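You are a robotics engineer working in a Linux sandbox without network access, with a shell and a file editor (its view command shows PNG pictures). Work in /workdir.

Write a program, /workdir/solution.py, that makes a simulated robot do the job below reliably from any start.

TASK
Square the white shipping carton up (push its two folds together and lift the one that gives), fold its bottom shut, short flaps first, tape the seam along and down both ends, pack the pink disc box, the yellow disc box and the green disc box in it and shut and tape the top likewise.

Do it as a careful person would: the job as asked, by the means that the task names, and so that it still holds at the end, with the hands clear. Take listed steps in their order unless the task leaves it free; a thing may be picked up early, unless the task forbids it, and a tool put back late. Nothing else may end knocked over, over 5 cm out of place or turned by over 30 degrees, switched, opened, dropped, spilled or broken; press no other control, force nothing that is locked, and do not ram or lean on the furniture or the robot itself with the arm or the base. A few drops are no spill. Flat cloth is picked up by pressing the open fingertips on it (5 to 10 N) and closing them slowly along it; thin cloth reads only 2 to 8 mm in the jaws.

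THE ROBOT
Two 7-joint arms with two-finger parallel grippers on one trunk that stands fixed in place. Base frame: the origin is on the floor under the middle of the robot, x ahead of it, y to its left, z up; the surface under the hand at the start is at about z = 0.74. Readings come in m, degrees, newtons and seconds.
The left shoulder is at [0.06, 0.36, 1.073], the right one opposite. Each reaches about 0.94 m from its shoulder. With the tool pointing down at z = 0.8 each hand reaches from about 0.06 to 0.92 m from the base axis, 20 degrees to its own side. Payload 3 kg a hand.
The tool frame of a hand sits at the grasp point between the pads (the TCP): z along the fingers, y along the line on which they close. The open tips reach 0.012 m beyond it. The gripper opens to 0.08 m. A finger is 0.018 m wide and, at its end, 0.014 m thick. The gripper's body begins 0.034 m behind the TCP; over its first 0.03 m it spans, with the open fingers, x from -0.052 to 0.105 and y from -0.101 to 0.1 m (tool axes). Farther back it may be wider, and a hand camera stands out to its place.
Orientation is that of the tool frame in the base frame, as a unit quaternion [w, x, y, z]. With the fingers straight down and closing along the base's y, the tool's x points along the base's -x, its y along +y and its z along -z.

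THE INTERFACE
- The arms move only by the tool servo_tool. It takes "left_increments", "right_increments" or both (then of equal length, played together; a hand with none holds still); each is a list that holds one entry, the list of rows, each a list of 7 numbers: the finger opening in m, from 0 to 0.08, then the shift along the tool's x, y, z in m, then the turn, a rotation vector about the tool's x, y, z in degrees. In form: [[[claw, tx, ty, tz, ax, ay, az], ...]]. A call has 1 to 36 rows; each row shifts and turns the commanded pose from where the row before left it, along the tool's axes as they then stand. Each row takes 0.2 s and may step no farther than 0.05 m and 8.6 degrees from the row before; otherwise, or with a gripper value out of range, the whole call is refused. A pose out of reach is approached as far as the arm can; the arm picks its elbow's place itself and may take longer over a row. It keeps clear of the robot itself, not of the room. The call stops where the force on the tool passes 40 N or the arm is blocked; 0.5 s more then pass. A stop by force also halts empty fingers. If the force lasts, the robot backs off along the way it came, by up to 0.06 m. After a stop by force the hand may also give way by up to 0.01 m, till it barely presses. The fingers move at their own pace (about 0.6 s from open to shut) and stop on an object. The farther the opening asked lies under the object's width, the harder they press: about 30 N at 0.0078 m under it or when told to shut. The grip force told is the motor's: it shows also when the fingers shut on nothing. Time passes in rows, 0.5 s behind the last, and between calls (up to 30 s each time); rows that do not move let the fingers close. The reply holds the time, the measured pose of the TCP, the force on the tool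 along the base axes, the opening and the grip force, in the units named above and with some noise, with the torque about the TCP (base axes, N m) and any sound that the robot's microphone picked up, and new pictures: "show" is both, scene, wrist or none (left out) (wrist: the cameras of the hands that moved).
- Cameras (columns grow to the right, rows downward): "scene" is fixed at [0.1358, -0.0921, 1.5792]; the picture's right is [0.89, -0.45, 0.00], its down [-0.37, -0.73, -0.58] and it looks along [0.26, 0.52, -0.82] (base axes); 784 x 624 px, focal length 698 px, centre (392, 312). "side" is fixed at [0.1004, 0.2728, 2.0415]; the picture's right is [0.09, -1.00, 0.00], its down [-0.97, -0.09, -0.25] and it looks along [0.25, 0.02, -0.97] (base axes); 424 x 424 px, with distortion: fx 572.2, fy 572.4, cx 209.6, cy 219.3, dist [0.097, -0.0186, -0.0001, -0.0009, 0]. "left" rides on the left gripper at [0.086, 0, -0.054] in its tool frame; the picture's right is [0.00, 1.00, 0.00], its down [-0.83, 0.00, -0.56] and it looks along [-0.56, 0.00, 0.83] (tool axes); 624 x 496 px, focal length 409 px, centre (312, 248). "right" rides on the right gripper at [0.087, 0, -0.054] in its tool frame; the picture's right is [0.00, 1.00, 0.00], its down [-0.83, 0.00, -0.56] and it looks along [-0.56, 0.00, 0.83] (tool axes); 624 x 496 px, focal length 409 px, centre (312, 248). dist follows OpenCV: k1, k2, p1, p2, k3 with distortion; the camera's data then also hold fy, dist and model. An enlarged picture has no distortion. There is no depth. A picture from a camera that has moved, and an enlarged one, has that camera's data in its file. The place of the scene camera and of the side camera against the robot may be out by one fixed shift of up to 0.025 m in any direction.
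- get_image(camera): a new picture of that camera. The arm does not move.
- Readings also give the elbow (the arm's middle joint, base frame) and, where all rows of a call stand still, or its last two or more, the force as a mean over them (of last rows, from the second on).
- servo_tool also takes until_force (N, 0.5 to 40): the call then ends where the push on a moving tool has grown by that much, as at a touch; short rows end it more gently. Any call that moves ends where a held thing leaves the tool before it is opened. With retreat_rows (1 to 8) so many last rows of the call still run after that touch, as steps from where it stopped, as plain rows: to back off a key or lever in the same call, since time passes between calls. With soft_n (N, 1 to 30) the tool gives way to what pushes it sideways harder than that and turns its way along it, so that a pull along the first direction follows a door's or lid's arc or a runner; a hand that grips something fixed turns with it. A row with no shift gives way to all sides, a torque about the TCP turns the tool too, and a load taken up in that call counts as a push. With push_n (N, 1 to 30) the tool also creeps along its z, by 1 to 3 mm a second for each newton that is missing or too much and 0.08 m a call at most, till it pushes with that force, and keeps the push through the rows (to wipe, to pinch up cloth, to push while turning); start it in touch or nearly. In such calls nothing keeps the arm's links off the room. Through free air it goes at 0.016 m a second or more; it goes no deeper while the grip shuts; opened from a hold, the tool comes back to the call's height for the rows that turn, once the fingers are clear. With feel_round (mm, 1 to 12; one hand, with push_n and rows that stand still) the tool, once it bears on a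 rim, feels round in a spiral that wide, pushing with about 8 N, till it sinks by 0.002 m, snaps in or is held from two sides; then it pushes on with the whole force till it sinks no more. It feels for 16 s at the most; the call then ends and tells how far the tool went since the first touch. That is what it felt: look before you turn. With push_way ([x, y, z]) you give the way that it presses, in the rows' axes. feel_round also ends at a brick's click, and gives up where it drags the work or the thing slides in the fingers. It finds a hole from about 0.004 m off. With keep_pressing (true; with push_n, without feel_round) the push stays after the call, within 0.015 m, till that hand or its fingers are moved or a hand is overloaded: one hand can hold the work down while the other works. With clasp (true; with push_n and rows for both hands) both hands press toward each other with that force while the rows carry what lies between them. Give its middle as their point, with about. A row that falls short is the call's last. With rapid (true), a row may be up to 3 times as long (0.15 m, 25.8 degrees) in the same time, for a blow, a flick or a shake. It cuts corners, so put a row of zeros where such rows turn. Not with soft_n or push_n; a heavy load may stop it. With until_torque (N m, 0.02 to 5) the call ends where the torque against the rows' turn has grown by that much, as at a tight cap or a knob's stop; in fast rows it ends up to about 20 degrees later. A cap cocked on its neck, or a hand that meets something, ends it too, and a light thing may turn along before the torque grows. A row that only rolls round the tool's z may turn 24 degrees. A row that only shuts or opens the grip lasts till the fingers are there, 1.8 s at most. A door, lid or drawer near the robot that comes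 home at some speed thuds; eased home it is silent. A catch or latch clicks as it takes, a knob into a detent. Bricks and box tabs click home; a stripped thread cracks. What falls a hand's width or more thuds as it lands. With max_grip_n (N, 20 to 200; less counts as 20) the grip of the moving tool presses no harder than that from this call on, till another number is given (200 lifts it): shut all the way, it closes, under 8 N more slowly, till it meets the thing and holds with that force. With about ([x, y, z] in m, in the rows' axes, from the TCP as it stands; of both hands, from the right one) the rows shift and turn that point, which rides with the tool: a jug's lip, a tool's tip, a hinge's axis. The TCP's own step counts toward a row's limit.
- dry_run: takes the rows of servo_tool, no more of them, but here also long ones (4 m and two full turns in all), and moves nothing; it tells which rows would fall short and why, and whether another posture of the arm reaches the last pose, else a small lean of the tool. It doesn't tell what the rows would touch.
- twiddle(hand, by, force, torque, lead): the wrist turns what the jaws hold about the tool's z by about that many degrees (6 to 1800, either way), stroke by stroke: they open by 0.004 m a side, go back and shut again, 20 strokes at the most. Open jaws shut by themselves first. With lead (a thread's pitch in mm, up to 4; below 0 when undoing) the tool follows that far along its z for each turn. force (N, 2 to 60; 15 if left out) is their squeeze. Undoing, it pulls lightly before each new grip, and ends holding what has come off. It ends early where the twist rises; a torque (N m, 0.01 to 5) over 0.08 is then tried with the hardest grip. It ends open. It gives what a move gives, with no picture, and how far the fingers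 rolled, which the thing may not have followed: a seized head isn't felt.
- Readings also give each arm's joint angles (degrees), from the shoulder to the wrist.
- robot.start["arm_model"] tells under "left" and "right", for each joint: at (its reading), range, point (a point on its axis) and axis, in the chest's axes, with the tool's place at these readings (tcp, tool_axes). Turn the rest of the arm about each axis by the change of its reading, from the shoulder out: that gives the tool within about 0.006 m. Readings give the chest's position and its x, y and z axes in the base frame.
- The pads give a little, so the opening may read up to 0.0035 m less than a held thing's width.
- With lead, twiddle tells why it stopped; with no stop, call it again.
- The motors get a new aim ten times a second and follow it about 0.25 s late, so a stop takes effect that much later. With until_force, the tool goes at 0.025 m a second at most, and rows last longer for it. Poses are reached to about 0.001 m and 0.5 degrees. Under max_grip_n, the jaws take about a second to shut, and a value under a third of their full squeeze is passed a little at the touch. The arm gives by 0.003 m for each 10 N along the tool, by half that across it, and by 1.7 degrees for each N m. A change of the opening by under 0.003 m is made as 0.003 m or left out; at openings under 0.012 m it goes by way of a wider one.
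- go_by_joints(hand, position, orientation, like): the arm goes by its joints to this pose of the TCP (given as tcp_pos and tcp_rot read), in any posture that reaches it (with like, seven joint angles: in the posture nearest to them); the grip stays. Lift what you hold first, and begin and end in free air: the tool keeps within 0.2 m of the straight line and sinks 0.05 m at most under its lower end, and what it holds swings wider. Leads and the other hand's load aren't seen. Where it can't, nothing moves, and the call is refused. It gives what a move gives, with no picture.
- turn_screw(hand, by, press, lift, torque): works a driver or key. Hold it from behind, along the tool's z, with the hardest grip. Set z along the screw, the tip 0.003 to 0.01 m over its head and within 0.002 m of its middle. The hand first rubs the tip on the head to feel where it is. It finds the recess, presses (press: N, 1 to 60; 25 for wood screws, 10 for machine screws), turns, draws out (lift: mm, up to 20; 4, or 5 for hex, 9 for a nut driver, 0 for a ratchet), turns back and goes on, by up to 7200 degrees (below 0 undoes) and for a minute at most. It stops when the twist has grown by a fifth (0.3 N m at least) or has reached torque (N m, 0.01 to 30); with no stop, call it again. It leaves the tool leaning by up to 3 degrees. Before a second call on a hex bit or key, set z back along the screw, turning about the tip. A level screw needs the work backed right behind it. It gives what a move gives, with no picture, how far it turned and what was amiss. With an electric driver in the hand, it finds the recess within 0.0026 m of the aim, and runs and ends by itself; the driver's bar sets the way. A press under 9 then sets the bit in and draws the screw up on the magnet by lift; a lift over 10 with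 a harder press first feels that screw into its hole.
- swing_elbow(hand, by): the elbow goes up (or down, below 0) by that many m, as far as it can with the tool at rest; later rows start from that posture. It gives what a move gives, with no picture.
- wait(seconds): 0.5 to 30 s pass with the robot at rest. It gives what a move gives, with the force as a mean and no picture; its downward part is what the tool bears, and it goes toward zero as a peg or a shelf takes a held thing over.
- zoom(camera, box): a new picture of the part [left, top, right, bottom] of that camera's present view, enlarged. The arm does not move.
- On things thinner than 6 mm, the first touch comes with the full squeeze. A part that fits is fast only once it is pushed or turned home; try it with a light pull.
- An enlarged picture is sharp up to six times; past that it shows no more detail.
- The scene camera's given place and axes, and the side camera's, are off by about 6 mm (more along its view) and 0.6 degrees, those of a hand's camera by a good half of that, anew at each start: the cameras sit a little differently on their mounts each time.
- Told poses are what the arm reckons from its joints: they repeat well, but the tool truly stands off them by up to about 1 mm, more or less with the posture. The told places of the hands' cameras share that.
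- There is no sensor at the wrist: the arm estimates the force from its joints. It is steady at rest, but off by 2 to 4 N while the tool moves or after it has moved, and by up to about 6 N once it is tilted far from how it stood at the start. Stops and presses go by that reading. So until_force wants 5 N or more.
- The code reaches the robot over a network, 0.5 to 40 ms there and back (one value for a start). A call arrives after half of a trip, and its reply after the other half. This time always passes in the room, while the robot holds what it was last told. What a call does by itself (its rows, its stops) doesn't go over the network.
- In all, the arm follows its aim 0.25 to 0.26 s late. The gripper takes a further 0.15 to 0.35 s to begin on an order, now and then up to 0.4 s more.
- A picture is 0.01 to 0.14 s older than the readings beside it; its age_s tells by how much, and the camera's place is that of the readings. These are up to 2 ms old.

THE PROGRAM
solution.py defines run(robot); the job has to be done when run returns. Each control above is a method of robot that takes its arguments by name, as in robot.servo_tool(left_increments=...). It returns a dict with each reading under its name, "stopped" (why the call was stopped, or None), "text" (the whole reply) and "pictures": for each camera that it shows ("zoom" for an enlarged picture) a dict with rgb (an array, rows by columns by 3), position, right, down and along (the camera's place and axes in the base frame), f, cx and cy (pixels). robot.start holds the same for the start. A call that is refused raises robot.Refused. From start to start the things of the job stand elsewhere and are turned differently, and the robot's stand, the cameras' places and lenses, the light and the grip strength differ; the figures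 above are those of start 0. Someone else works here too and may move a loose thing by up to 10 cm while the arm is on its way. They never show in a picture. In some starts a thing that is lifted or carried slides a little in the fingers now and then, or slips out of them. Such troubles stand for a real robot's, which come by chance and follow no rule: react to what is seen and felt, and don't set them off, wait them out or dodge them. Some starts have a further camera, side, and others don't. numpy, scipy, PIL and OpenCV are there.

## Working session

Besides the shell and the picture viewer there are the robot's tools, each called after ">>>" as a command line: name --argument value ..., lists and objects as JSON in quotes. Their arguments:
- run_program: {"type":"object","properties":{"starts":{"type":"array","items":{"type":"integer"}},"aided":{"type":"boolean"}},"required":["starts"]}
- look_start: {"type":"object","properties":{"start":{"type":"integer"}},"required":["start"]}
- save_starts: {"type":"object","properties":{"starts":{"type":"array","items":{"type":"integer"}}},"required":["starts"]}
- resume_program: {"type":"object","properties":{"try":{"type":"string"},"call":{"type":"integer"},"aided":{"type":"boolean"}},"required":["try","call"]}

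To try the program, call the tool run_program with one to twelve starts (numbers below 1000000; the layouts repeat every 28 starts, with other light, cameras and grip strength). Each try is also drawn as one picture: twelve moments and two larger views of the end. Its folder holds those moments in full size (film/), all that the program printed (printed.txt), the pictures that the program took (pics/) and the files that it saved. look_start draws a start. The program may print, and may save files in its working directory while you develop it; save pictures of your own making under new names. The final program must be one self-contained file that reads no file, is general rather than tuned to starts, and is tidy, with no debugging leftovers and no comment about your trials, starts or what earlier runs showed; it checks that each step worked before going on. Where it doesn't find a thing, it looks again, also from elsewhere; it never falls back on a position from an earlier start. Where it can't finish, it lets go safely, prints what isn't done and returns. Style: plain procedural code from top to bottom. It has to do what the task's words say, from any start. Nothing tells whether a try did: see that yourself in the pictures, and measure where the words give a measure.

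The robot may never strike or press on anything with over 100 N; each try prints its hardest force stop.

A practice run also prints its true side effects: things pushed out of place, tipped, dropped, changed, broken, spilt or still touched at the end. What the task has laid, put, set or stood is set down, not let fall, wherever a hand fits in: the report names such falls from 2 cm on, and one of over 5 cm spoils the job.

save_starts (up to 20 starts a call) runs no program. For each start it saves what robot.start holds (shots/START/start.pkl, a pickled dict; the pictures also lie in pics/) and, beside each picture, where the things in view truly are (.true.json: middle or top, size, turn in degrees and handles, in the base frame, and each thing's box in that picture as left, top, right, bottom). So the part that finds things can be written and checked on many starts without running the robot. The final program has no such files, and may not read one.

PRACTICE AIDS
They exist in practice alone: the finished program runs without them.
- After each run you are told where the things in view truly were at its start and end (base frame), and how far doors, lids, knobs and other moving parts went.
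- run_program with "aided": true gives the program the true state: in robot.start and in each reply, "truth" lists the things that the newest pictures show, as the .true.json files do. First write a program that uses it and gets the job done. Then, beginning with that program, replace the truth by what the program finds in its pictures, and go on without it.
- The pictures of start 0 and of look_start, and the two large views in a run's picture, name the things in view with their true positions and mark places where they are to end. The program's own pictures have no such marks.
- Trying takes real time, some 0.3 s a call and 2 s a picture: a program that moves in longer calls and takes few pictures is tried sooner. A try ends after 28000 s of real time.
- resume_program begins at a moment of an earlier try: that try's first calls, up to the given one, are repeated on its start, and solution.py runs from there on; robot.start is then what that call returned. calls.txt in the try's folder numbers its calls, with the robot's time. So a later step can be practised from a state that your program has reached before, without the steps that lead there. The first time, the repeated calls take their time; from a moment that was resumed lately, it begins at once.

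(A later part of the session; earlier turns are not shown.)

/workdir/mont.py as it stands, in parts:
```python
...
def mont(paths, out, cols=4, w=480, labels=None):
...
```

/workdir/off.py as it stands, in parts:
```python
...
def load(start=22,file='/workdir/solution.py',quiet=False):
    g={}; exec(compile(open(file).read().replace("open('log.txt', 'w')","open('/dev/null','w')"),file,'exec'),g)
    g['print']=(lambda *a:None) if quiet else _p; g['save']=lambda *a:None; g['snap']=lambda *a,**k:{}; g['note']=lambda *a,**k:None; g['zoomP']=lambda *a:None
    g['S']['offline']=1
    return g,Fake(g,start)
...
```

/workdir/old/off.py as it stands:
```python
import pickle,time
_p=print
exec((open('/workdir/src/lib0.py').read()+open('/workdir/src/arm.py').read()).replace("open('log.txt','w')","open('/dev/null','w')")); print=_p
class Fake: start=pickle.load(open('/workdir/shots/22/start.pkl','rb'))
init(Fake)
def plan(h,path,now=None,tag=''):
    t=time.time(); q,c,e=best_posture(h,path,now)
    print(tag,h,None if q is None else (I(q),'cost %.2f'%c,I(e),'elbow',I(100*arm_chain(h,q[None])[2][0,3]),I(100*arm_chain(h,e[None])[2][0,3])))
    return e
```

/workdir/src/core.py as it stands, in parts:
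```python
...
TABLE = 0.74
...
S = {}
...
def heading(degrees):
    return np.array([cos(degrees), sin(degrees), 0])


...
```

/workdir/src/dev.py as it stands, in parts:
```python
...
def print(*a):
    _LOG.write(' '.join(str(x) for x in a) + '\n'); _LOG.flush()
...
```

```bash
cd /workdir; cat geo.py | head -90; cat ortho.py mont.py lay.py; ls shots/22 shots/22/pics; cat shots/22/pics/000_scene.true.json | head -c 3500
```

```text
import numpy as np, itertools
from off import load
g,_=load(quiet=True); globals().update({k:v for k,v in g.items() if k not in ('print',)})
def box(x,y,z,R=np.eye(3),t=np.zeros(3),name=''):
    lo,hi=np.array([x,y,z]).T; return (t+R@((lo+hi)/2),R,(hi-lo)/2,name)
def hand(pose,fingers=True):
    p,R,o=pose
    b=[((-.021,.021),(-.102,.102),(-.064,-.034),'body'),((-.03,.03),(-.1,.1),(-.1,-.064),'body2'),((-.052,-.02),(-.022,.022),(-.08,-.045),'block'),
       ((.075,.111),(-.019,.019),(-.085,-.05),'cam'),((.03,.09),(-.008,.008),(-.115,-.075),'stalk'),((-.045,.045),(-.045,.045),(-.29,-.1),'link')]
    if fingers: b+=[((-.009,.009),(o/2,o/2+.014),(-.034,.012),'f1'),((-.009,.009),(-o/2-.014,-o/2),(-.034,.012),'f2')]
    return [box(x,y,z,R,p,n) for x,y,z,n in b]
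U=np.array([v for v in itertools.product(np.linspace(-1,1,11),repeat=3) if sum(abs(np.array(v))==1)>=2])
def pts(b): return b[0]+(U*b[2])@b[1].T
def sd(P,b):
    q=np.abs((P-b[0])@b[1])-b[2]; return np.linalg.norm(np.maximum(q,0),axis=1)+np.minimum(q.max(1),0)
def sat(a,b):
    ax=np.vstack([a[1].T,b[1].T,np.cross(a[1].T[:,None],b[1].T[None]).reshape(-1,3)]); n=np.linalg.norm(ax,axis=1); ax=ax[n>1e-6]/n[n>1e-6,None]
    return (np.abs(ax@(a[0]-b[0]))-np.abs(ax@a[1])@a[2]-np.abs(ax@b[1])@b[2]).max()
def gap(A,B): return min((round(sat(a,b)*1000,1),a[3],b[3]) for a in A for b in B)
def flap(rim,inward,half,width,angle,drop=0,name='flap'):
    d=sin(angle)*inward+cos(angle)*Z; side=np.cross(Z,inward); R=np.column_stack([d,side,np.cross(d,side)])
    return box((0,.07),(-width,width),(-.0015,.0015),R,rim-half*inward-drop*Z,name)
def walls(rim,ahead,h=0.1):
    R=np.column_stack([ahead,np.cross(Z,ahead),Z])
    return [box((-.103,.103),(s*.0715-.0015,s*.0715+.0015),(-h,0),R,rim,'long') for s in (1,-1)]+[box((s*.1015-.0015,s*.1015+.0015),(-.073,.073),(-h,-.0035),R,rim,'short') for s in (1,-1)]
from off import Fake
NB='sh up el el f3 f2 b13 b6 b0 wr t245 t2 t15 hb hb hb cam tip'.split()
def fresh(start=22):
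    f=Fake(g,start); begin(f); S['plans']=0; return f
def why(hand,track,other=None):
    low,high=np.array(S['arms'][hand]['range']).T; low[3]=25
    for k,q in enumerate(track):
        a=arm_balls(hand,q[None])[0]; m=np.minimum(q-low,high-q); w=S['wall'][1]-a@S['wall'][0]-BALL_RADII
        s='  %s %-30s lim q%d %2d wall %s %d low %d'%(hand[0],I(q),m.argmin()+1,m.min(),NB[w.argmin()],w.min()*1000,((a[:,2]-BALL_RADII)[:13].min()-TABLE)*1000)
        if other is not None:
            b=other[min(k,len(other)-1)]; G=np.linalg.norm(a[:,None]-b[None],axis=2)-BALL_RADII[:,None]-BALL_RADII; G[13:,13:]=1
            i,j=np.unravel_index(G.argmin(),G.shape); s+=' gap %s-%s %d'%(NB[i],NB[j],G.min()*1000)
        print(s)
def best_pair(left,right,show=True):
    found=[]
    for way in plan('left',left,other_arm('left')+[0,-5,0])[:5]:
        found+=[(way[0]+s[0],way,s) for s in plan('right',right,arm_balls('left',way[1]))[:1]]
    if not found: return 99
    c,l,r=min(found,key=lambda e:e[0])
    if show: print('ranks %.1f %.1f'%(l[0],r[0])); why('left',l[1]); why('right',r[1],arm_balls('left',l[1]))
    return c
import pickle, numpy as np, cv2
def ortho(pic, origin, ax, ay, xr, yr, res=0.0005, grid=0.02):
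    """resample pic on the plane origin + a*ax + b*ay; a to the right, b up"""
    a=np.arange(xr[0],xr[1],res); b=np.arange(yr[1],yr[0],-res)
    P=np.array(origin)+a[None,:,None]*np.array(ax)+b[:,None,None]*np.array(ay)-pic['position']
    d=P@pic['along']; u=pic['cx']+pic['f']*(P@pic['right'])/d; v=pic['cy']+pic['f']*(P@pic['down'])/d
    im=cv2.remap(np.ascontiguousarray(pic['rgb'][:,:,::-1]),(u-.5).astype(np.float32),(v-.5).astype(np.float32),cv2.INTER_LINEAR)
    if grid:
        ov=im.copy()
        for g in np.arange(np.ceil(xr[0]/grid)*grid,xr[1],grid):
            x=int(round((g-xr[0])/res)); cv2.line(ov,(x,0),(x,im.shape[0]),(0,255,0),1)
        for g in np.arange(np.ceil(yr[0]/grid)*grid,yr[1],grid):
            y=int(round((yr[1]-g)/res)); cv2.line(ov,(0,y),(im.shape[1],y),(0,255,0),1)
        im=cv2.addWeighted(im,0.75,ov,0.25,0)
        for g in np.arange(np.ceil(xr[0]/grid)*grid,xr[1],grid):
            cv2.putText(im,'%d'%round(g*1000),(int(round((g-xr[0])/res))+1,10),0,0.35,(0,255,255),1)
        for g in np.arange(np.ceil(yr[0]/grid)*grid,yr[1],grid):
            cv2.putText(im,'%d'%round(g*1000),(0,int(round((yr[1]-g)/res))-1),0,0.35,(0,255,255),1)
    return im
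def L(p): return pickle.load(open(p,'rb'))
import sys, cv2, numpy as np
def mont(paths, out, cols=4, w=480, labels=None):
    ims=[]
    for i,p in enumerate(paths):
        im=cv2.imread(p) if isinstance(p,str) else p
        if im is None: im=np.zeros((100,100,3),np.uint8)
        h=int(im.shape[0]*w/im.shape[1])
        im=cv2.resize(im,(w,h),interpolation=cv2.INTER_AREA)
        lab=labels[i] if labels else (p.split('/')[-1] if isinstance(p,str) else str(i))
        cv2.putText(im,lab,(4,16),cv2.FONT_HERSHEY_SIMPLEX,0.5,(0,255,255),1,cv2.LINE_AA)
        ims.append(im)
    H=max(i.shape[0] for i in ims)
    ims=[np.pad(i,((0,H-i.shape[0]),(0,0),(0,0))) for i in ims]
    while len(ims)%cols: ims.append(np.zeros_like(ims[0]))
    cv2.imwrite(out,np.vstack([np.hstack(ims[r:r+cols]) for r in range(0,len(ims),cols)]))
if __name__=='__main__':
    mont(sys.argv[4:],sys.argv[1],int(sys.argv[2]),int(sys.argv[3]))
import json,glob,pickle,numpy as np,cv2
from ortho import ortho
def things(s):
    T={}; boxes=[]
    for f in glob.glob('shots/%d/pics/*.true.json'%s):
        for t in json.load(open(f))['things']:
            if t['name']=='disc box':
                if not any(np.allclose(t['centre'],b['centre']) for b in boxes): boxes.append(t)
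            else: T[t['name']]=t
    if 'white shipping carton' not in T:
        for n,off in (('back wall',0.14),('left wall',-0.03),('right wall',0.17)):
            t=T.get('white shipping carton '+n)
            if t:
                w=-np.array(t['axis']); u=np.array([w[1],-w[0],0]); T['white shipping carton']=dict(centre=list(np.array(t['centre'])-off*u),yaw=float(np.degrees(np.arctan2(u[1],u[0])))); break
    return T,boxes
if __name__=='__main__':
  ims=[]
  for s in range(28):
    st=pickle.load(open('shots/%d/start.pkl'%s,'rb')); res=0.004
    a=ortho(st['pictures']['scene'],[0,0,0.74],[0,-1,0],[1,0,0],(-0.7,0.75),(0.15,1.1),res,0)
    b=ortho(st['pictures']['side'],[0,0,0.74],[0,-1,0],[1,0,0],(-0.7,0.75),(0.15,1.1),res,0)
    im=np.where(a.sum(2,keepdims=True)>0,a,b).copy()
    P=lambda p:(int((0.7-p[1])/res),int((1.1-p[0])/res))
    T,boxes=things(s)
    def rect(c,yaw,x0,x1,y0,y1,col):
        u=np.array([np.cos(np.radians(yaw)),np.sin(np.radians(yaw))]); w=np.array([-u[1],u[0]])
        cv2.polylines(im,[np.array([P(np.array(c[:2])+u*x+w*y) for x,y in((x0,y0),(x1,y0),(x1,y1),(x0,y1))])],True,col,1)
    c=T['white shipping carton']; rect(c['centre'],c['yaw'],-.1,.24,-.12,.12,(255,0,0))
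    for b in boxes: rect(b['centre'],b['yaw'],-.038,.038,-.016,.016,(255,0,255))
    if 'red tape gun' in T: g=T['red tape gun']; rect(g['centre'],g['yaw'],-.153,.153,-.063,.063,(0,0,255))
    if 'leaflet' in T: g=T['leaflet']; rect(g['centre'],g['yaw'],-g['size'][0]/2,g['size'][0]/2,-g['size'][1]/2,g['size'][1]/2,(0,255,0))
    cv2.line(im,P((0.5,0.7)),P((0.5,-0.75)),(0,255,255),1); cv2.line(im,P((0.15,0)),P((1.1,0)),(0,255,255),1)
    cv2.putText(im,str(s),(2,16),0,0.6,(0,255,255),2); ims.append(im)
  ims+= [np.zeros_like(im)]*2
  cv2.imwrite('v/a.png',np.vstack([np.hstack(ims[i:i+5]) for i in range(0,30,5)]))
shots/22:
pics
start.pkl

shots/22/pics:
000_left.json
000_left.png
000_left.true.json
000_right.json
000_right.png
000_right.true.json
000_scene.json
000_scene.png
000_scene.true.json
000_side.json
000_side.png
000_side.true.json
{"time_s": 0.0, "things": [{"name": "white shipping carton", "centre": [0.57, 0.19, 0.741], "size": [0.2, 0.1, 0.003], "yaw": -90.0, "tilt": 0, "foot_top_z": [0.74, 0.743]}, {"name": "disc box", "centre": [0.439, 0.422, 0.778], "size": [0.076, 0.032, 0.076], "yaw": 115.0, "tilt": 0, "foot_top_z": [0.74, 0.816], "box": [263, 224, 312, 294]}, {"name": "white shipping carton inside", "top": [0.525, 0.19, 0.813], "size": [0.188, 0.128], "yaw": -90.0}, {"name": "disc box", "centre": [0.542, 0.429, 0.778], "size": [0.076, 0.032, 0.076], "yaw": 42.0, "tilt": 0, "foot_top_z": [0.74, 0.816], "box": [329, 212, 376, 282]}, {"name": "disc box", "centre": [0.754, 0.37, 0.778], "size": [0.076, 0.032, 0.076], "yaw": 150.0, "tilt": 0, "foot_top_z": [0.74, 0.816], "box": [468, 219, 524, 278]}, {"name": "white shipping carton back bottom flap", "centre": [0.485, 0.05, 0.75], "handles": [[0.457, 0.018, 0.75]], "moves": "turns", "axis": [0.0, -1.0, 0.0], "pivot":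 [0.52, 0.05, 0.75], "now": 0.0, "shut_open": [90.0, 0.0], "box": [330, 390, 428, 533]}, {"name": "white shipping carton right bottom flap", "centre": [0.488, 0.02, 0.744], "handles": [[0.461, 0.042, 0.743]], "moves": "turns", "axis": [0.0, 1.0, -0.03], "pivot": [0.523, 0.02, 0.744], "now": -0.0, "shut_open": [90.0, 0.0], "box": [367, 519, 428, 534]}, {"name": "white shipping carton back wall", "centre": [0.57, 0.05, 0.75], "moves": "turns", "axis": [-1.0, 0.0, 0.0], "pivot": [0.57, -0.05, 0.748], "now": 178.0, "shut_open": [90.0, 0.0], "box": [383, 374, 517, 521]}, {"name": "white shipping carton right wall", "centre": [0.57, 0.02, 0.744], "moves": "turns", "axis": [-1.0, 0.0, 0.0], "pivot": [0.57, 0.09, 0.743], "now": 2.0, "shut_open": [90.0, 0.0], "box": [431, 503, 513, 522]}, {"name": "white shipping carton back top flap", "centre": [0.655, 0.05, 0.75], "handles": [[0.683, 0.05, 0.75]], "moves": "turns", "axis": [0.0, 1.0, 0.0], "pivot": [0.62, 0.05, 0.75], "now": 0.0, "shut_open": [90.0, 0.0], "box": [459, 367, 574, 499]}, {"name": "white shipping carton right top flap", "centre": [0.652, 0.02, 0.744], "handles": [[0.679, 0.02, 0.744]], "moves": "turns", "axis": [0.0, -1.0, 0.03], "pivot": [0.616, 0.02, 0.744], "now": -0.0, "shut_open": [90.0, 0.0], "box": [517, 487, 571, 500]}, {"name": "red tape gun", "centre": [0.589, -0.186, 0.769], "size": [0.307, 0.125, 0.058], "yaw": 10.0, "tilt": 0, "foot_top_z": [0.74, 0.798], "handles": [[0.5, -0.219, 0.769]], "box": [492, 527, 720, 624]}, {"name": "white shipping carton front bottom flap", "centre": [0.485, 0.19, 0.741], "handles": [[0.457, 0.222, 0.741]], "moves": "turns", "axis": [0.0, 1.0, 0.0], "pivot": [0.52, 0.19, 0.741], "now": 0.0, "shut_open": [90.0, 0.0], "box": [311, 333, 382, 438]}, {"name": "white shipping carton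 left bottom flap", "centre": [0.488, 0.22, 0.747], "handles": [[0.461, 0.198, 0.748]], "moves": "turns", "axis": [0.0, -1.0, 0.03], "pivot": [0.523, 0.22, 0.747], "now": 0.0, "shut_open": [90.0, 0.0], "box": [313, 323, 385, 398]}, {"name": "white shipping carton left wall", "centre": [0.57, 0.22, 0.747], "moves": "turns", "axis": [-1.0, 0.0, 0.0], "pivot": [0.57, 0.15, 0.748], "now": 2.0, "shut_open": [90.0, 0.0], "box": [361, 311, 456, 388]}, {"name": "white shipping carton front top flap", "centre": [0.655, 0.19, 0.741], "handles": [[0.683, 0.19, 0.741]], "moves": "turns", "axis": [0.0, -1.0, 0.0], "pivot": [0.62, 0.19, 0.741], "now": 0.0, "shut_open": [90.0, 0.0], "box": [458, 306, 506, 376]}]}
```

View /workdir/v/layouts.png

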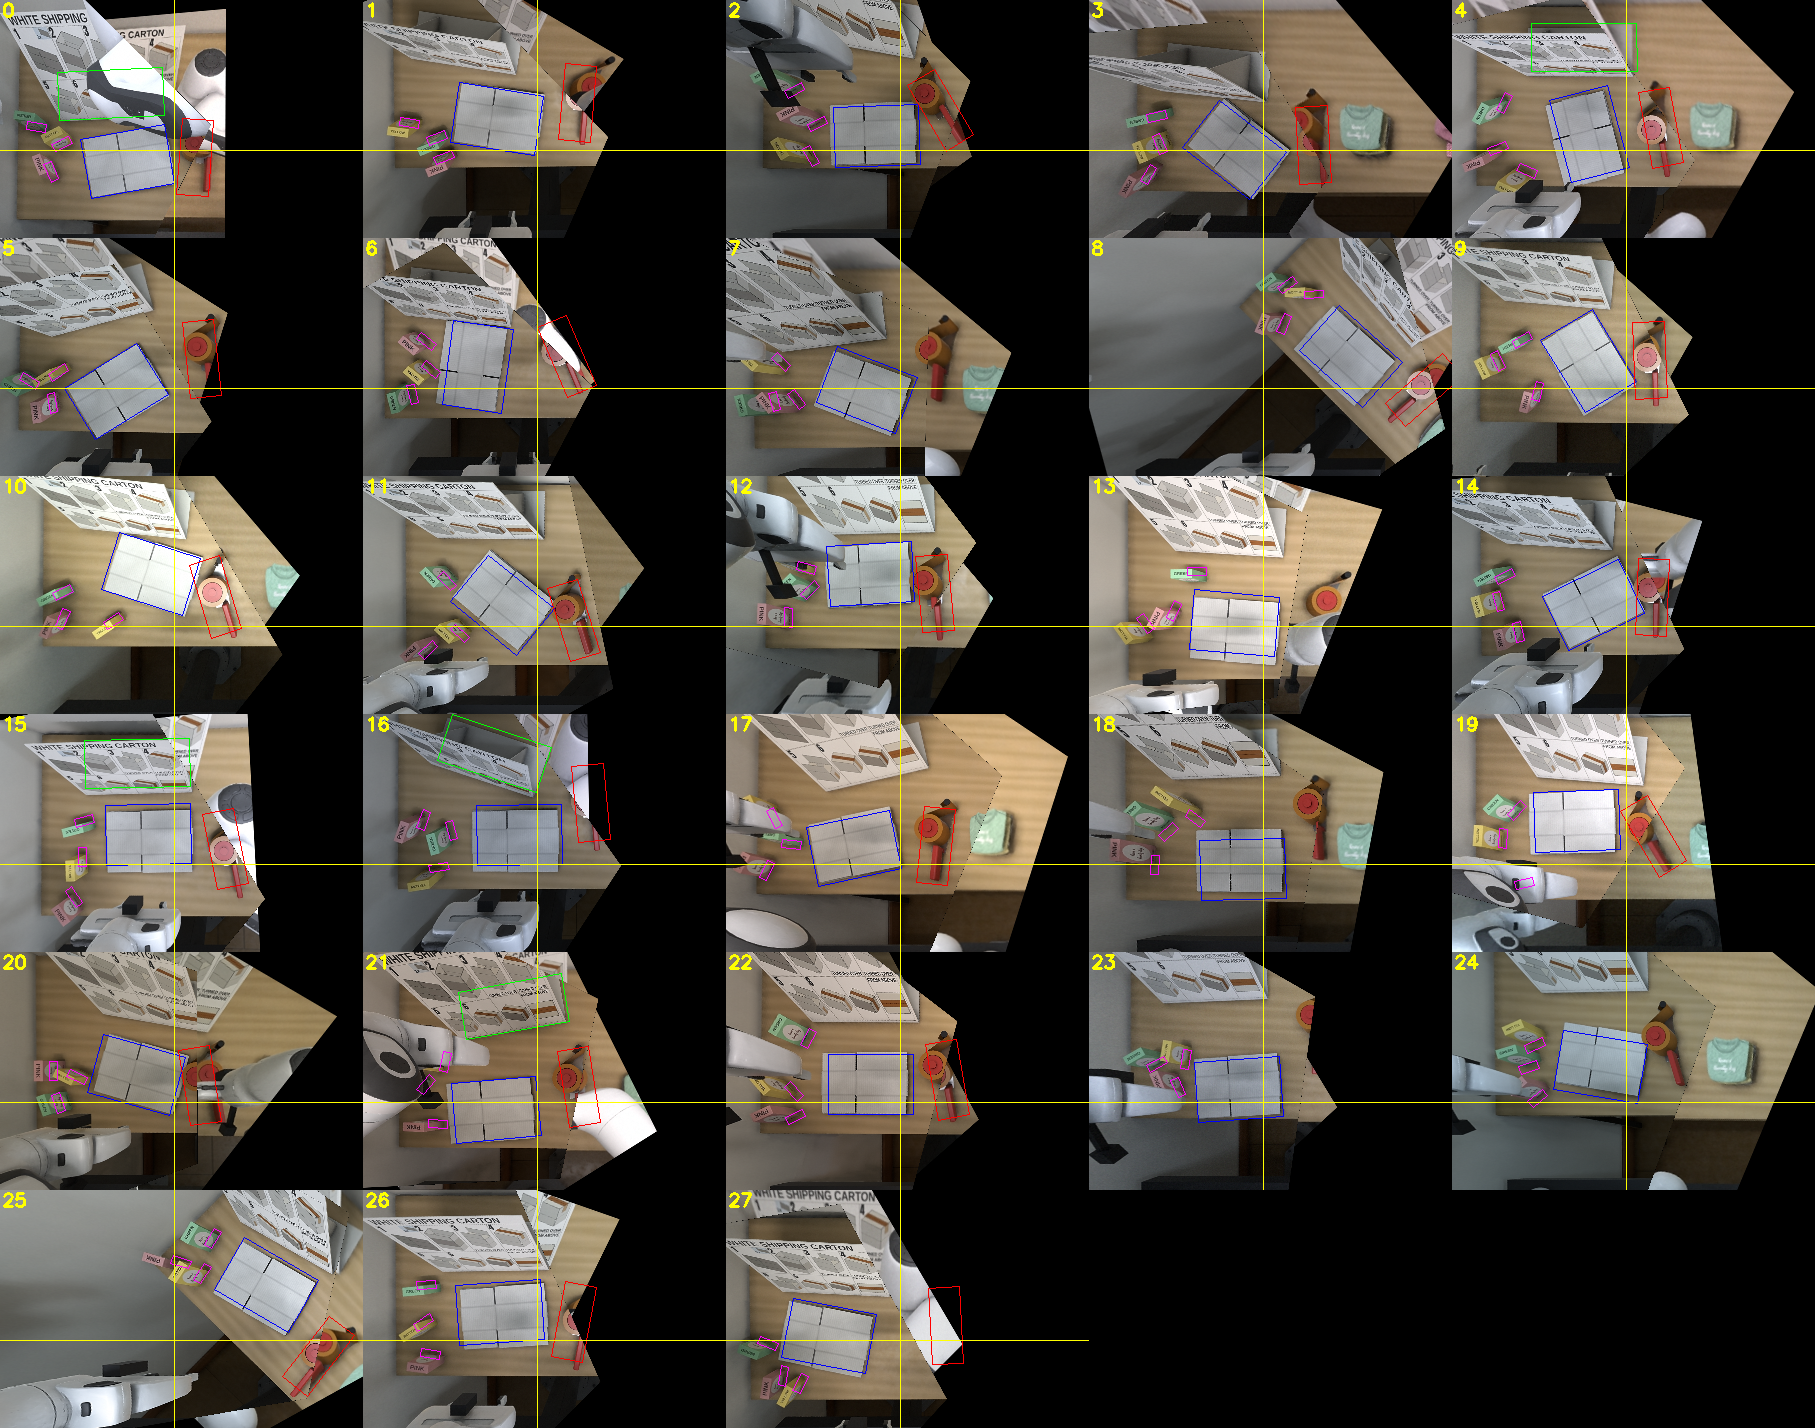

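```bash
cd /workdir; for r in 040 050 051; do echo == $r; cut -c1-110 runs/${r}_start22/log.txt | grep -v reach | head -60; done
```

```text
== 040
   <long> fbf=52 bbf=52 rbf=87 rw=90 lbf=87 | C 554,191,860 yaw -176 tilt 90
   -122,-60,-8 F 1,-3,-6 g 21.8 []
   -120,-60,-8 F 2,-2,-6 g 21.8 []
   -119,-60,-8 F 2,-2,-6 g 21.8 []
   -118,-60,-8 F 1,-2,-6 g 21.8 []
   -116,-60,-8 F 2,-2,-5 g 21.8 []
   -114,-60,-8 F 4,-1,-6 g 21.8 []
   -113,-60,-8 F 4,-1,-6 g 21.8 []
   -111,-60,-8 F 5,-1,-5 g 21.8 []
   -110,-3,-8 F 4,-2,-6 g 21.8 ['rip']
   -100,10,-8 F 3,-1,-1 g 21.8 ['rip']
   -85,10,-10 F 0,-2,1 g 21.8 []
   -60,9,-12 F 1,-3,1 g 21.8 ['rip']
   -30,9,-15 F 1,-2,-2 g 21.8 ['rip']
   0,8,-18 F 2,-1,-1 g 21.8 ['rip']
   30,8,-2 F 2,-1,3 g 21.8 ['rip']
   60,8,14 F 2,-2,3 g 21.8 ['rip', 'rip']
   100,8,36 F 1,-1,1 g 22.1 ['rip', 'rip']
   124,3,50 F 1,-2,-6 g 21.8 []
   124,-8,56 F 0,-1,-4 g 21.8 []
   122,-8,56 F 0,-1,-5 g 21.8 []
   121,-8,56 F 0,-2,-5 g 21.8 []
   120,-8,56 F 0,-1,-4 g 21.8 []
   118,-8,56 F 0,-1,-4 g 21.8 []
   116,-8,56 F 0,-1,-5 g 21.8 []
   115,-8,56 F -2,-2,-5 g 21.8 []
   113,-8,56 F -3,-2,-6 g 21.8 ['rip']
   112,-8,56 F -5,-3,-5 g 21.8 []
   111,-60,56 F -3,-2,-4 g 22.1 ['rip', 'rip']
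   112,-60,48 F -1,-2,-5 g 22.1 []
   112,-60,44 F -2,-2,-6 g 22.1 []
   112,-60,40 F -4,-2,-5 g 22.1 ['snap']
[over] t=348.4 | R p=557,-211,1021 e=-1,-1,0 F=0,1,-4 g=21.8 q=-20,-8,36,138,6,37,2
     !! t=355.9 stopped in row 7 (right hand): the force on the tool changed by as much as was asked; the comm
[down] t=355.9 | R p=558,-210,772 e=0,0,0 F=0,0,-1 g=21.8
   <taped> fbf=90 rbf=90 bbf=90 lbf=90 rw=90 | C 554,192,860 yaw -176 tilt 90
   <end> fbf=90 rbf=90 bbf=90 lbf=90 rw=90 | C 554,192,860 yaw -176 tilt 90
   <end> fbf=90 rbf=90 bbf=90 lbf=90 rw=90 | C 554,192,860 yaw -176 tilt 90
   <end> fbf=90 rbf=90 bbf=90 lbf=90 rw=90 | C 554,192,860 yaw -176 tilt 90
== 050
   <long2> btf=46 ftf=46 ltf=87 rtf=87 lw=89 | C 558,180,791 yaw 1 tilt 90
   -122,-60,-8 F 1,-2,-6 g 21.8 []
   -120,-60,-8 F 0,-2,-6 g 21.8 []
   -119,-60,-8 F 0,-3,-6 g 21.8 []
   -118,-60,-8 F 1,-3,-6 g 21.8 []
   -116,-60,-8 F 1,-3,-6 g 21.8 []
   -114,-60,-8 F 2,-4,-6 g 21.8 []
   -113,-60,-8 F 3,-4,-6 g 21.8 []
   -111,-60,-8 F 4,-4,-6 g 21.8 []
   -110,-60,-8 F 5,-3,-6 g 21.8 []
   -110,-3,-8 F 3,-2,-6 g 21.8 ['rip']
   -100,10,-8 F 1,-2,-2 g 21.8 []
   -85,10,-10 F 1,-2,0 g 21.8 ['snap', 'rip']
   -60,9,-12 F 0,-2,-1 g 21.8 ['rip']
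   -30,8,-15 F 0,-2,1 g 21.8 ['rip']
   0,8,-18 F 1,-2,3 g 21.8 ['rip']
   30,8,-2 F 1,-1,3 g 22.1 ['rip']
   60,8,14 F 2,-2,3 g 21.8 ['rip', 'rip']
   100,8,36 F 1,-2,1 g 22.1 ['rip', 'rip']
   124,3,50 F 1,-2,-4 g 21.8 []
   124,-8,56 F 1,-3,-6 g 21.8 []
   122,-8,56 F 1,-3,-6 g 21.8 []
   121,-8,56 F 1,-2,-6 g 21.8 []
   120,-8,56 F 1,-2,-5 g 21.8 []
   118,-8,56 F 1,-3,-6 g 21.8 []
   116,-8,56 F 0,-2,-6 g 21.8 []
   115,-8,56 F -2,-2,-6 g 21.8 []
   114,-60,56 F -1,-1,-5 g 21.8 []
   115,-60,48 F -1,0,-7 g 21.8 []
   115,-60,44 F -2,0,-6 g 21.8 []
   115,-60,40 F -2,-2,-6 g 21.8 ['snap']
[over] t=813.1 | R p=559,-211,1020 e=0,1,-1 F=0,1,-3 g=21.8 q=-19,-7,36,137,5,37,4
     !! t=820.7 stopped in row 7 (right hand): the force on the tool changed by as much as was asked; the comm
[down] t=820.7 | R p=558,-211,771 e=0,0,0 F=0,1,-3 g=21.8
   <taped2> btf=90 ltf=90 ftf=90 rtf=90 lw=89 | C 558,180,791 yaw 1 tilt 90
   <end> btf=90 ltf=90 ftf=90 rtf=90 lw=89 | C 558,180,791 yaw 1 tilt 90
   <end> btf=90 ltf=90 ftf=90 rtf=90 lw=89 | C 558,180,791 yaw 1 tilt 90
   <end> btf=90 ltf=90 ftf=90 rtf=90 lw=89 | C 558,180,791 yaw 1 tilt 90
== 051
   <long2> ltf=90 btf=90 ftf=90 fbf=90 rtf=90 rw=89 | C 558,180,791 yaw 1 tilt 90
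roller -123,-60
   -116,-60,-8 F 0,-2,-6 g 21.8 []
   -112,-60,-8 F 3,-2,-5 g 21.8 []
   -110,-60,-8 F 4,-2,-5 g 21.8 []
   -108,-60,-8 F 5,-2,-5 g 21.8 ['rip']
   -106,-60,-8 F 5,-3,-6 g 22.1 []
   -106,-50,-8 F 5,-2,-6 g 22.1 []
   -106,-40,-8 F 5,-2,-7 g 22.1 ['snap', 'rip']
   -106,-30,-8 F 4,-2,-6 g 22.1 ['rip']
   -106,-20,-8 F 4,-2,-6 g 22.1 []
   -106,-10,-8 F 5,-1,-6 g 22.1 ['rip']
   -106,-3,-8 F 4,-1,-4 g 22.1 []
   -106,3,-8 F 4,-1,-2 g 22.1 ['rip']
   -103,7,-8 F 3,-2,-3 g 22.1 []
   -100,9,-8 F 3,-2,-1 g 22.1 []
   -90,9,-9 F -1,-2,1 g 21.8 []
   -80,9,-10 F 0,-2,3 g 21.8 ['rip']
   -60,9,-12 F 0,-2,3 g 21.8 ['rip']
   -30,9,-15 F 0,-1,1 g 21.8 ['rip']
```

```bash
cd /workdir; ls runs/*/g*.pkl; cat > t3.py <<'E'
import pickle,glob,cv2,numpy as np
from mont import mont
ims=[];lab=[]
for f in ['runs/036_start22/g01*','runs/040_start22/g01*','runs/045_start22/g0[12]*','runs/046_start22/g0[2]*','runs/050_start22/g03*']:
    for p in sorted(glob.glob(f)):
        pics,T=pickle.load(open(p,'rb'))
        for c in ('left','right'):
            if c in pics: ims.append(pics[c]['rgb'][::-1,::-1,::-1].copy()); lab.append(p[5:8]+p.split('/')[-1][:-4]+c[0])
mont(ims,'v/a.png',4,460,lab)
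E
python3 t3.py
```

```text
runs/003_start0/gun_side.pkl
runs/003_start0/gun_side2.pkl
runs/003_start0/gun_top.pkl
runs/003_start0/gun_top2.pkl
runs/003_start0/gun_top3.pkl
runs/004_start0/gun_all.pkl
runs/037_start22/g01_long.pkl
runs/040_start22/g01_long.pkl
runs/040_start22/g02_taped.pkl
runs/041_start22/g01_taped.pkl
runs/044_start22/g01_taped.pkl
runs/045_start22/g01_taped.pkl
runs/045_start22/g02_lying.pkl
runs/045_start22/g03_upright.pkl
runs/046_start22/g01_upright.pkl
runs/046_start22/g02_spread.pkl
runs/046_start22/g03_packed.pkl
runs/047_start22/g01_packed.pkl
runs/047_start22/g02_short2.pkl
runs/047_start22/g03_long2.pkl
runs/050_start22/g01_long2.pkl
runs/050_start22/g02_taped2.pkl
runs/051_start22/g01_long2.pkl
runs/052_start22/g01_long2.pkl
```

View /workdir/v/a.png

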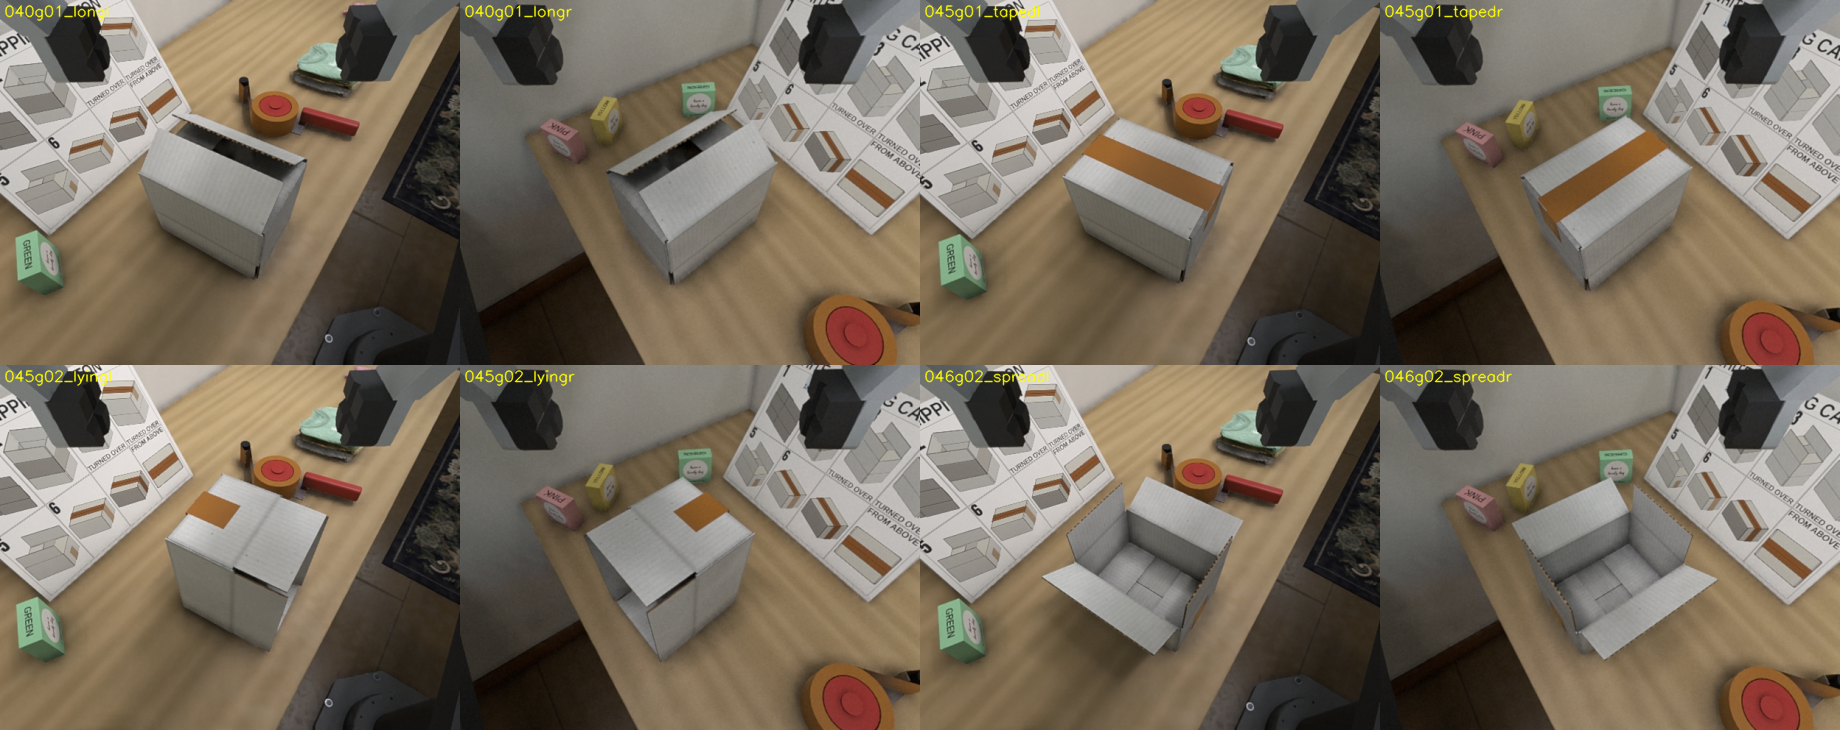

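```bash
cd /workdir; cat > t3.py <<'E'
import pickle,cv2,numpy as np
from scipy.ndimage import gaussian_filter
def chroma(rgb):
    L=np.log(cv2.GaussianBlur(rgb.astype(np.float32),(0,0),1)+8); return L[...,0]-L[...,1],L[...,1]-L[...,2],L.mean(2)
for s in range(28):
    st=pickle.load(open('shots/%d/start.pkl'%s,'rb')); out='%2d L%s R%s'%(s,np.round(st['left_tcp_pos'],2),np.round(st['right_tcp_pos'],2))
    for c in ('scene','left','right'):
        a,b,l=chroma(st['pictures'][c]['rgb']); m=l>np.log(70)
        H,xe,ye=np.histogram2d(a[m],b[m],bins=[100,100],range=[[-.5,.5],[-.3,.7]]); H=gaussian_filter(H,1.2)
        W=H.copy(); W[:,50:]=0; i,j=np.unravel_index(W.argmax(),H.shape); W=H.copy(); W[:,:50]=0; k,n=np.unravel_index(W.argmax(),H.shape)
        out+=' | %3d %3d  %3d %3d'%(i-50,j-30,k-50,n-30)
    print(out, 'side' in st['pictures'], np.round(st['pictures']['scene']['position'],2))
E
python3 t3.py
```

```text
 0 L[0.42 0.44 1.09] R[0.52 0.06 1.01] |  -2  -1   12  21 |   1   3   16  29 |  -4  -2   10  24 True [ 0.14 -0.09  1.58]
 1 L[0.34 0.45 1.08] R[0.53 0.1  1.06] |   0   3   12  21 |   3   9   17  31 |   2   4   17  31 True [ 0.99 -0.07  1.52]
 2 L[0.44 0.43 1.01] R[ 0.58 -0.03  1.01] |  -2   0   13  26 |   1   3   16  26 |  10   6   25  33 True [ 0.34 -0.43  1.34]
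 3 L[0.27 0.4  1.06] R[0.48 0.06 1.  ] |   0   1   14  23 |  -6  -4    8  20 |  -5  -6   10  20 True [ 0.86 -0.36  1.35]
 4 L[0.35 0.44 1.03] R[0.57 0.1  1.01] |   0   0   13  21 |  -2  -1   12  21 |  -1  -4   13  22 True [ 0.92 -0.2   1.47]
 5 L[0.46 0.48 1.02] R[0.48 0.07 1.04] |  -4  -1   10  22 |   0   1   15  27 |  -4  -1   10  25 True [ 0.83 -0.18  1.44]
 6 L[0.35 0.38 1.04] R[0.48 0.03 1.07] |  -1   1   12  20 |  -4  -3   10  23 |  -4  -5    9  20 True [ 0.89 -0.01  1.56]
 7 L[0.31 0.47 1.09] R[0.55 0.11 1.02] |  -2   0   13  25 |   2   4   15  24 |  -5  -3   10  23 True [ 0.44 -0.45  1.35]
 8 L[0.65 0.13 1.1 ] R[ 0.47 -0.38  1.08] |  -2  -1   12  21 | -10  -5    4  20 |  -2  -4   13  22 True [ 0.81 -0.73  1.54]
 9 L[0.39 0.4  1.01] R[0.41 0.04 1.05] |  -2   2   11  23 |  -3  -1   12  25 |  -2  -2   12  23 True [ 0.84 -0.14  1.58]
10 L[0.49 0.43 1.08] R[ 0.41 -0.04  1.09] |  -2   6   10  26 |  -5   3    7  23 |  -1   0   10  26 True [ 0.86 -0.28  1.56]
11 L[0.4  0.39 1.01] R[ 0.49 -0.    1.08] |  -2   2   10  23 |   4   6   16  27 |   0   1   14  26 True [ 0.79 -0.6   1.74]
12 L[0.34 0.41 1.09] R[0.58 0.01 1.04] |  -4   0   10  26 |  -1   6   13  28 |  -3   0   11  25 True [ 0.33 -0.42  1.46]
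13 L[0.37 0.39 1.1 ] R[0.41 0.05 1.06] |   2   1   15  26 |   3   5   15  26 |   2   3   16  28 True [ 0.55 -0.32  1.52]
14 L[0.38 0.4  1.01] R[0.59 0.03 1.06] |  -4   0    9  20 |  -3  -2   12  24 |  -7  -6    7  20 True [ 0.86 -0.25  1.47]
15 L[0.38 0.38 1.06] R[0.54 0.02 1.05] |  -1  -1   11  20 |   0   0   13  22 | -10  -8    4  20 True [ 0.82 -0.18  1.59]
16 L[0.46 0.44 1.09] R[0.61 0.01 1.04] |  -4  -3    9  20 |  -2  -1   12  20 |  -5  -7   10  20 True [ 0.96 -0.18  1.53]
17 L[0.31 0.47 1.1 ] R[0.48 0.08 1.06] |   6   7   19  31 |   3   9   17  32 |   5   5   20  32 True [ 0.26 -0.7   1.64]
18 L[0.38 0.44 1.07] R[0.48 0.06 1.  ] |   0   2   14  26 |   1   4   14  25 |   1  -1   16  26 True [ 0.39 -0.52  1.32]
19 L[0.37 0.45 1.06] R[0.41 0.05 1.06] |   1   0   15  24 |   1   5   14  26 |  -1  -1   13  24 True [ 0.38 -0.31  1.56]
20 L[0.3  0.38 1.1 ] R[0.48 0.05 1.04] |   4  11   18  34 |   2   9   17  32 |   0   5   15  31 True [ 0.64 -0.36  1.47]
21 L[0.35 0.44 1.05] R[0.61 0.01 1.08] |   6   6   21  32 |   5   6   19  30 |   6   3   21  30 True [ 0.51 -0.38  1.56]
22 L[0.34 0.4  1.06] R[0.49 0.   1.08] |   6   8   20  31 |   1   5   15  27 |   0   1   15  28 True [ 0.37 -0.45  1.42]
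23 L[0.38 0.43 1.06] R[0.48 0.03 1.09] |  -4  -2   10  20 |   0   3   14  24 | -10  -8    5  20 True [ 0.49 -0.4   1.46]
24 L[0.39 0.42 1.01] R[0.41 0.03 1.1 ] |  -9  -1    5  21 |  -2   3   11  24 |  -5  -1    9  24 True [ 0.28 -0.7   1.64]
25 L[0.57 0.11 1.07] R[ 0.46 -0.35  1.02] |  -2   1   11  22 |  -3   2   11  24 |  -5  -4    9  21 True [ 0.58 -0.87  1.41]
26 L[0.38 0.4  1.1 ] R[0.48 0.07 1.03] |   0   2   13  23 |   1   4   14  25 |  -2   1   12  26 True [ 0.81 -0.24  1.51]
27 L[0.34 0.48 1.1 ] R[0.41 0.03 1.09] |   1   5   14  24 |   4   5   17  25 |   2   3   16  29 True [ 0.72 -0.08  1.55]
```

```bash
cd /workdir; cat > src/see.py <<'E'


# ---------------------------------------------------------------- pictures

WOOD = np.array([0.14, 0.23])
# Each paint: the middle of its log(red / green) and log(green / blue), and how far they stray.
PAINTS = {'wood': (0.15, 0.26, 0.06, 0.1), 'white': (0, -0.01, 0.08, 0.09), 'pink': (0.4, -0.05, 0.14, 0.1),
          'yellow': (0.13, 0.85, 0.1, 0.3), 'green': (-0.45, 0.3, 0.15, 0.14), 'orange': (0.5, 1.0, 0.2, 0.4),
          'red': (1.1, 0.05, 0.4, 0.2)}


def prepare(camera, picture):
    """A view: the camera's data, and the picture as two hues and a lightness, all relative to the table's wood."""
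    logs = np.log(cv2.GaussianBlur(picture['rgb'].astype(np.float32), (0, 0), 0.7) + 8)
    tone = np.dstack([logs[..., 0] - logs[..., 1], logs[..., 1] - logs[..., 2], logs.mean(2)])
    wood = tone[tone[..., 2] > np.log(70)]
    middle = S['casts'].get(camera, WOOD + 0.02)
    for reach in (0.12, 0.08, 0.05, 0.05):
        near = wood[np.linalg.norm(wood[:, :2] - middle, axis=1) < reach]
        if len(near) > 5000:
            middle = np.median(near[:, :2], axis=0)
    tone -= np.float32([*(middle - WOOD), np.percentile(near[:, 2], 70) if len(near) else np.log(120)])
    return dict(camera=camera, origin=np.array(picture['position']), f=picture['f'], tone=tone,
                axes=np.column_stack([picture[k] for k in ('right', 'down', 'along')]),
                centre=np.array([picture['cx'], picture['cy']]) - 0.5)


def project(view, points):
    seen = (points - view['origin']) @ view['axes']
    return view['centre'] + view['f'] * seen[..., :2] / np.maximum(seen[..., 2:], 1e-3)


def lookup(image, pixels):
    """The image's values at the pixels, nan outside it."""
    flat = pixels.reshape(-1, 2).astype(np.float32)
    padded = np.pad(flat, ((0, -len(flat) % 1024), (0, 0))).reshape(-1, 1024, 2)
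    values = cv2.remap(image, padded, None, cv2.INTER_LINEAR, borderValue=(np.nan,) * 3)
    return values.reshape(padded.size // 2, -1)[:len(flat)].reshape(pixels.shape[:-1] + image.shape[2:])


def likeness(tone, paint):
    a, b, da, db = PAINTS[paint]
    return 1 / (1 + (((tone[..., 0] - a) / da) ** 2 + ((tone[..., 1] - b) / db) ** 2) ** 2)


def table_grid(step):
    x, y = np.meshgrid(np.arange(0.1, 1.15, step), np.arange(-0.8, 0.8, step), indexing='ij')
    return np.dstack([x, y, np.full_like(x, TABLE)])


def find_table(views):
    """The corner between the table's near edge and its edge along the wall, from where its wood shows."""
    cells = table_grid(0.005)
    wood = [np.where(np.isnan(tone[..., 2]), np.nan, (likeness(tone, 'wood') > 0.4) & (tone[..., 2] > -0.75))
            for tone in (lookup(view['tone'], project(view, cells)) for view in views)]
    wood = np.fmax.reduce(wood)
    seen = ~np.isnan(wood)
    cells, votes, best = cells[seen], wood[seen] - 0.4, (-np.inf,)
    bins = np.arange(-0.2, 1.2, 0.005)
    for yaw in np.arange(-70, 70.1, 1):
        sums = np.histogram2d(cells @ heading(yaw), cells @ heading(yaw + 90), [np.r_[bins, 9], np.r_[-9, bins]], weights=votes)[0]
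        sums = sums[::-1].cumsum(0)[::-1].cumsum(1)
        i, j = np.unravel_index(sums.argmax(), sums.shape)
        best = max(best, (sums[i, j], yaw, bins[i], bins[j]))
    S['dbg'] = wood
    return best[1:]
E
cat > vis.py <<'E'
import pickle,cv2,numpy as np,time,glob,json
from mont import mont
exec(open('src/core.py').read()); exec(open('src/see.py').read())
S['casts']={}
def I(v): return ','.join('%d' % round(x) for x in v)
E
cat > t3.py <<'E'
from vis import *
ims=[]
for s in range(28):
    st=pickle.load(open('shots/%d/start.pkl'%s,'rb')); t=time.time()
    V=[prepare(c,st['pictures'][c]) for c in ('scene','left','right')]
    yaw,e,w=find_table(V); print(s,yaw,round(e,3),round(w,3),'%.1f'%(time.time()-t),end=' | ')
    im=np.nan_to_num(S['dbg'],nan=0.4); im=np.dstack([(im*255).astype(np.uint8)]*3)[::-1,::-1].copy()
    P=lambda p:(int((0.8-p[1])/.005),int((1.15-p[0])/.005))
    c=e*heading(yaw)+w*heading(yaw+90)
    cv2.line(im,P(c),P(c+heading(yaw)),(0,0,255)); cv2.line(im,P(c),P(c-heading(yaw+90)*2),(0,0,255)); ims.append(im)
mont(ims,'v/a.png',6,300)
E
python3 t3.py
```

```text
0 -70.0 0.155 0.76 0.4 | 1 0.0 0.41 0.595 0.4 | 2 0.0 0.42 0.54 0.4 | 3 1.0 0.325 0.535 0.4 | 4 -1.0 0.355 0.615 0.4 | 5 -46.0 0.195 0.755 0.4 | 6 -8.0 0.37 0.225 0.4 | 7 -61.0 -0.2 0.765 0.4 | 8 -45.0 0.51 0.655 0.4 | 9 0.0 0.36 0.59 0.4 | 10 0.0 0.415 0.54 0.4 | 11 0.0 0.325 0.535 0.4 | 12 0.0 0.41 0.545 0.3 | 13 0.0 0.285 0.545 0.4 | 14 0.0 0.365 0.59 0.4 | 15 -2.0 0.3 0.56 0.4 | 16 0.0 0.4 0.56 0.4 | 17 0.0 0.37 0.59 0.4 | 18 1.0 0.325 0.535 0.4 | 19 0.0 0.365 0.605 0.4 | 20 0.0 0.365 0.585 0.4 | 21 0.0 0.315 0.54 0.4 | 22 0.0 0.37 0.555 0.4 | 23 0.0 0.42 0.54 0.4 | 24 0.0 0.42 0.54 0.4 | 25 -45.0 0.51 0.635 0.4 | 26 0.0 0.355 0.585 0.4 | 27 -68.0 0.03 0.72 0.4 | 
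```

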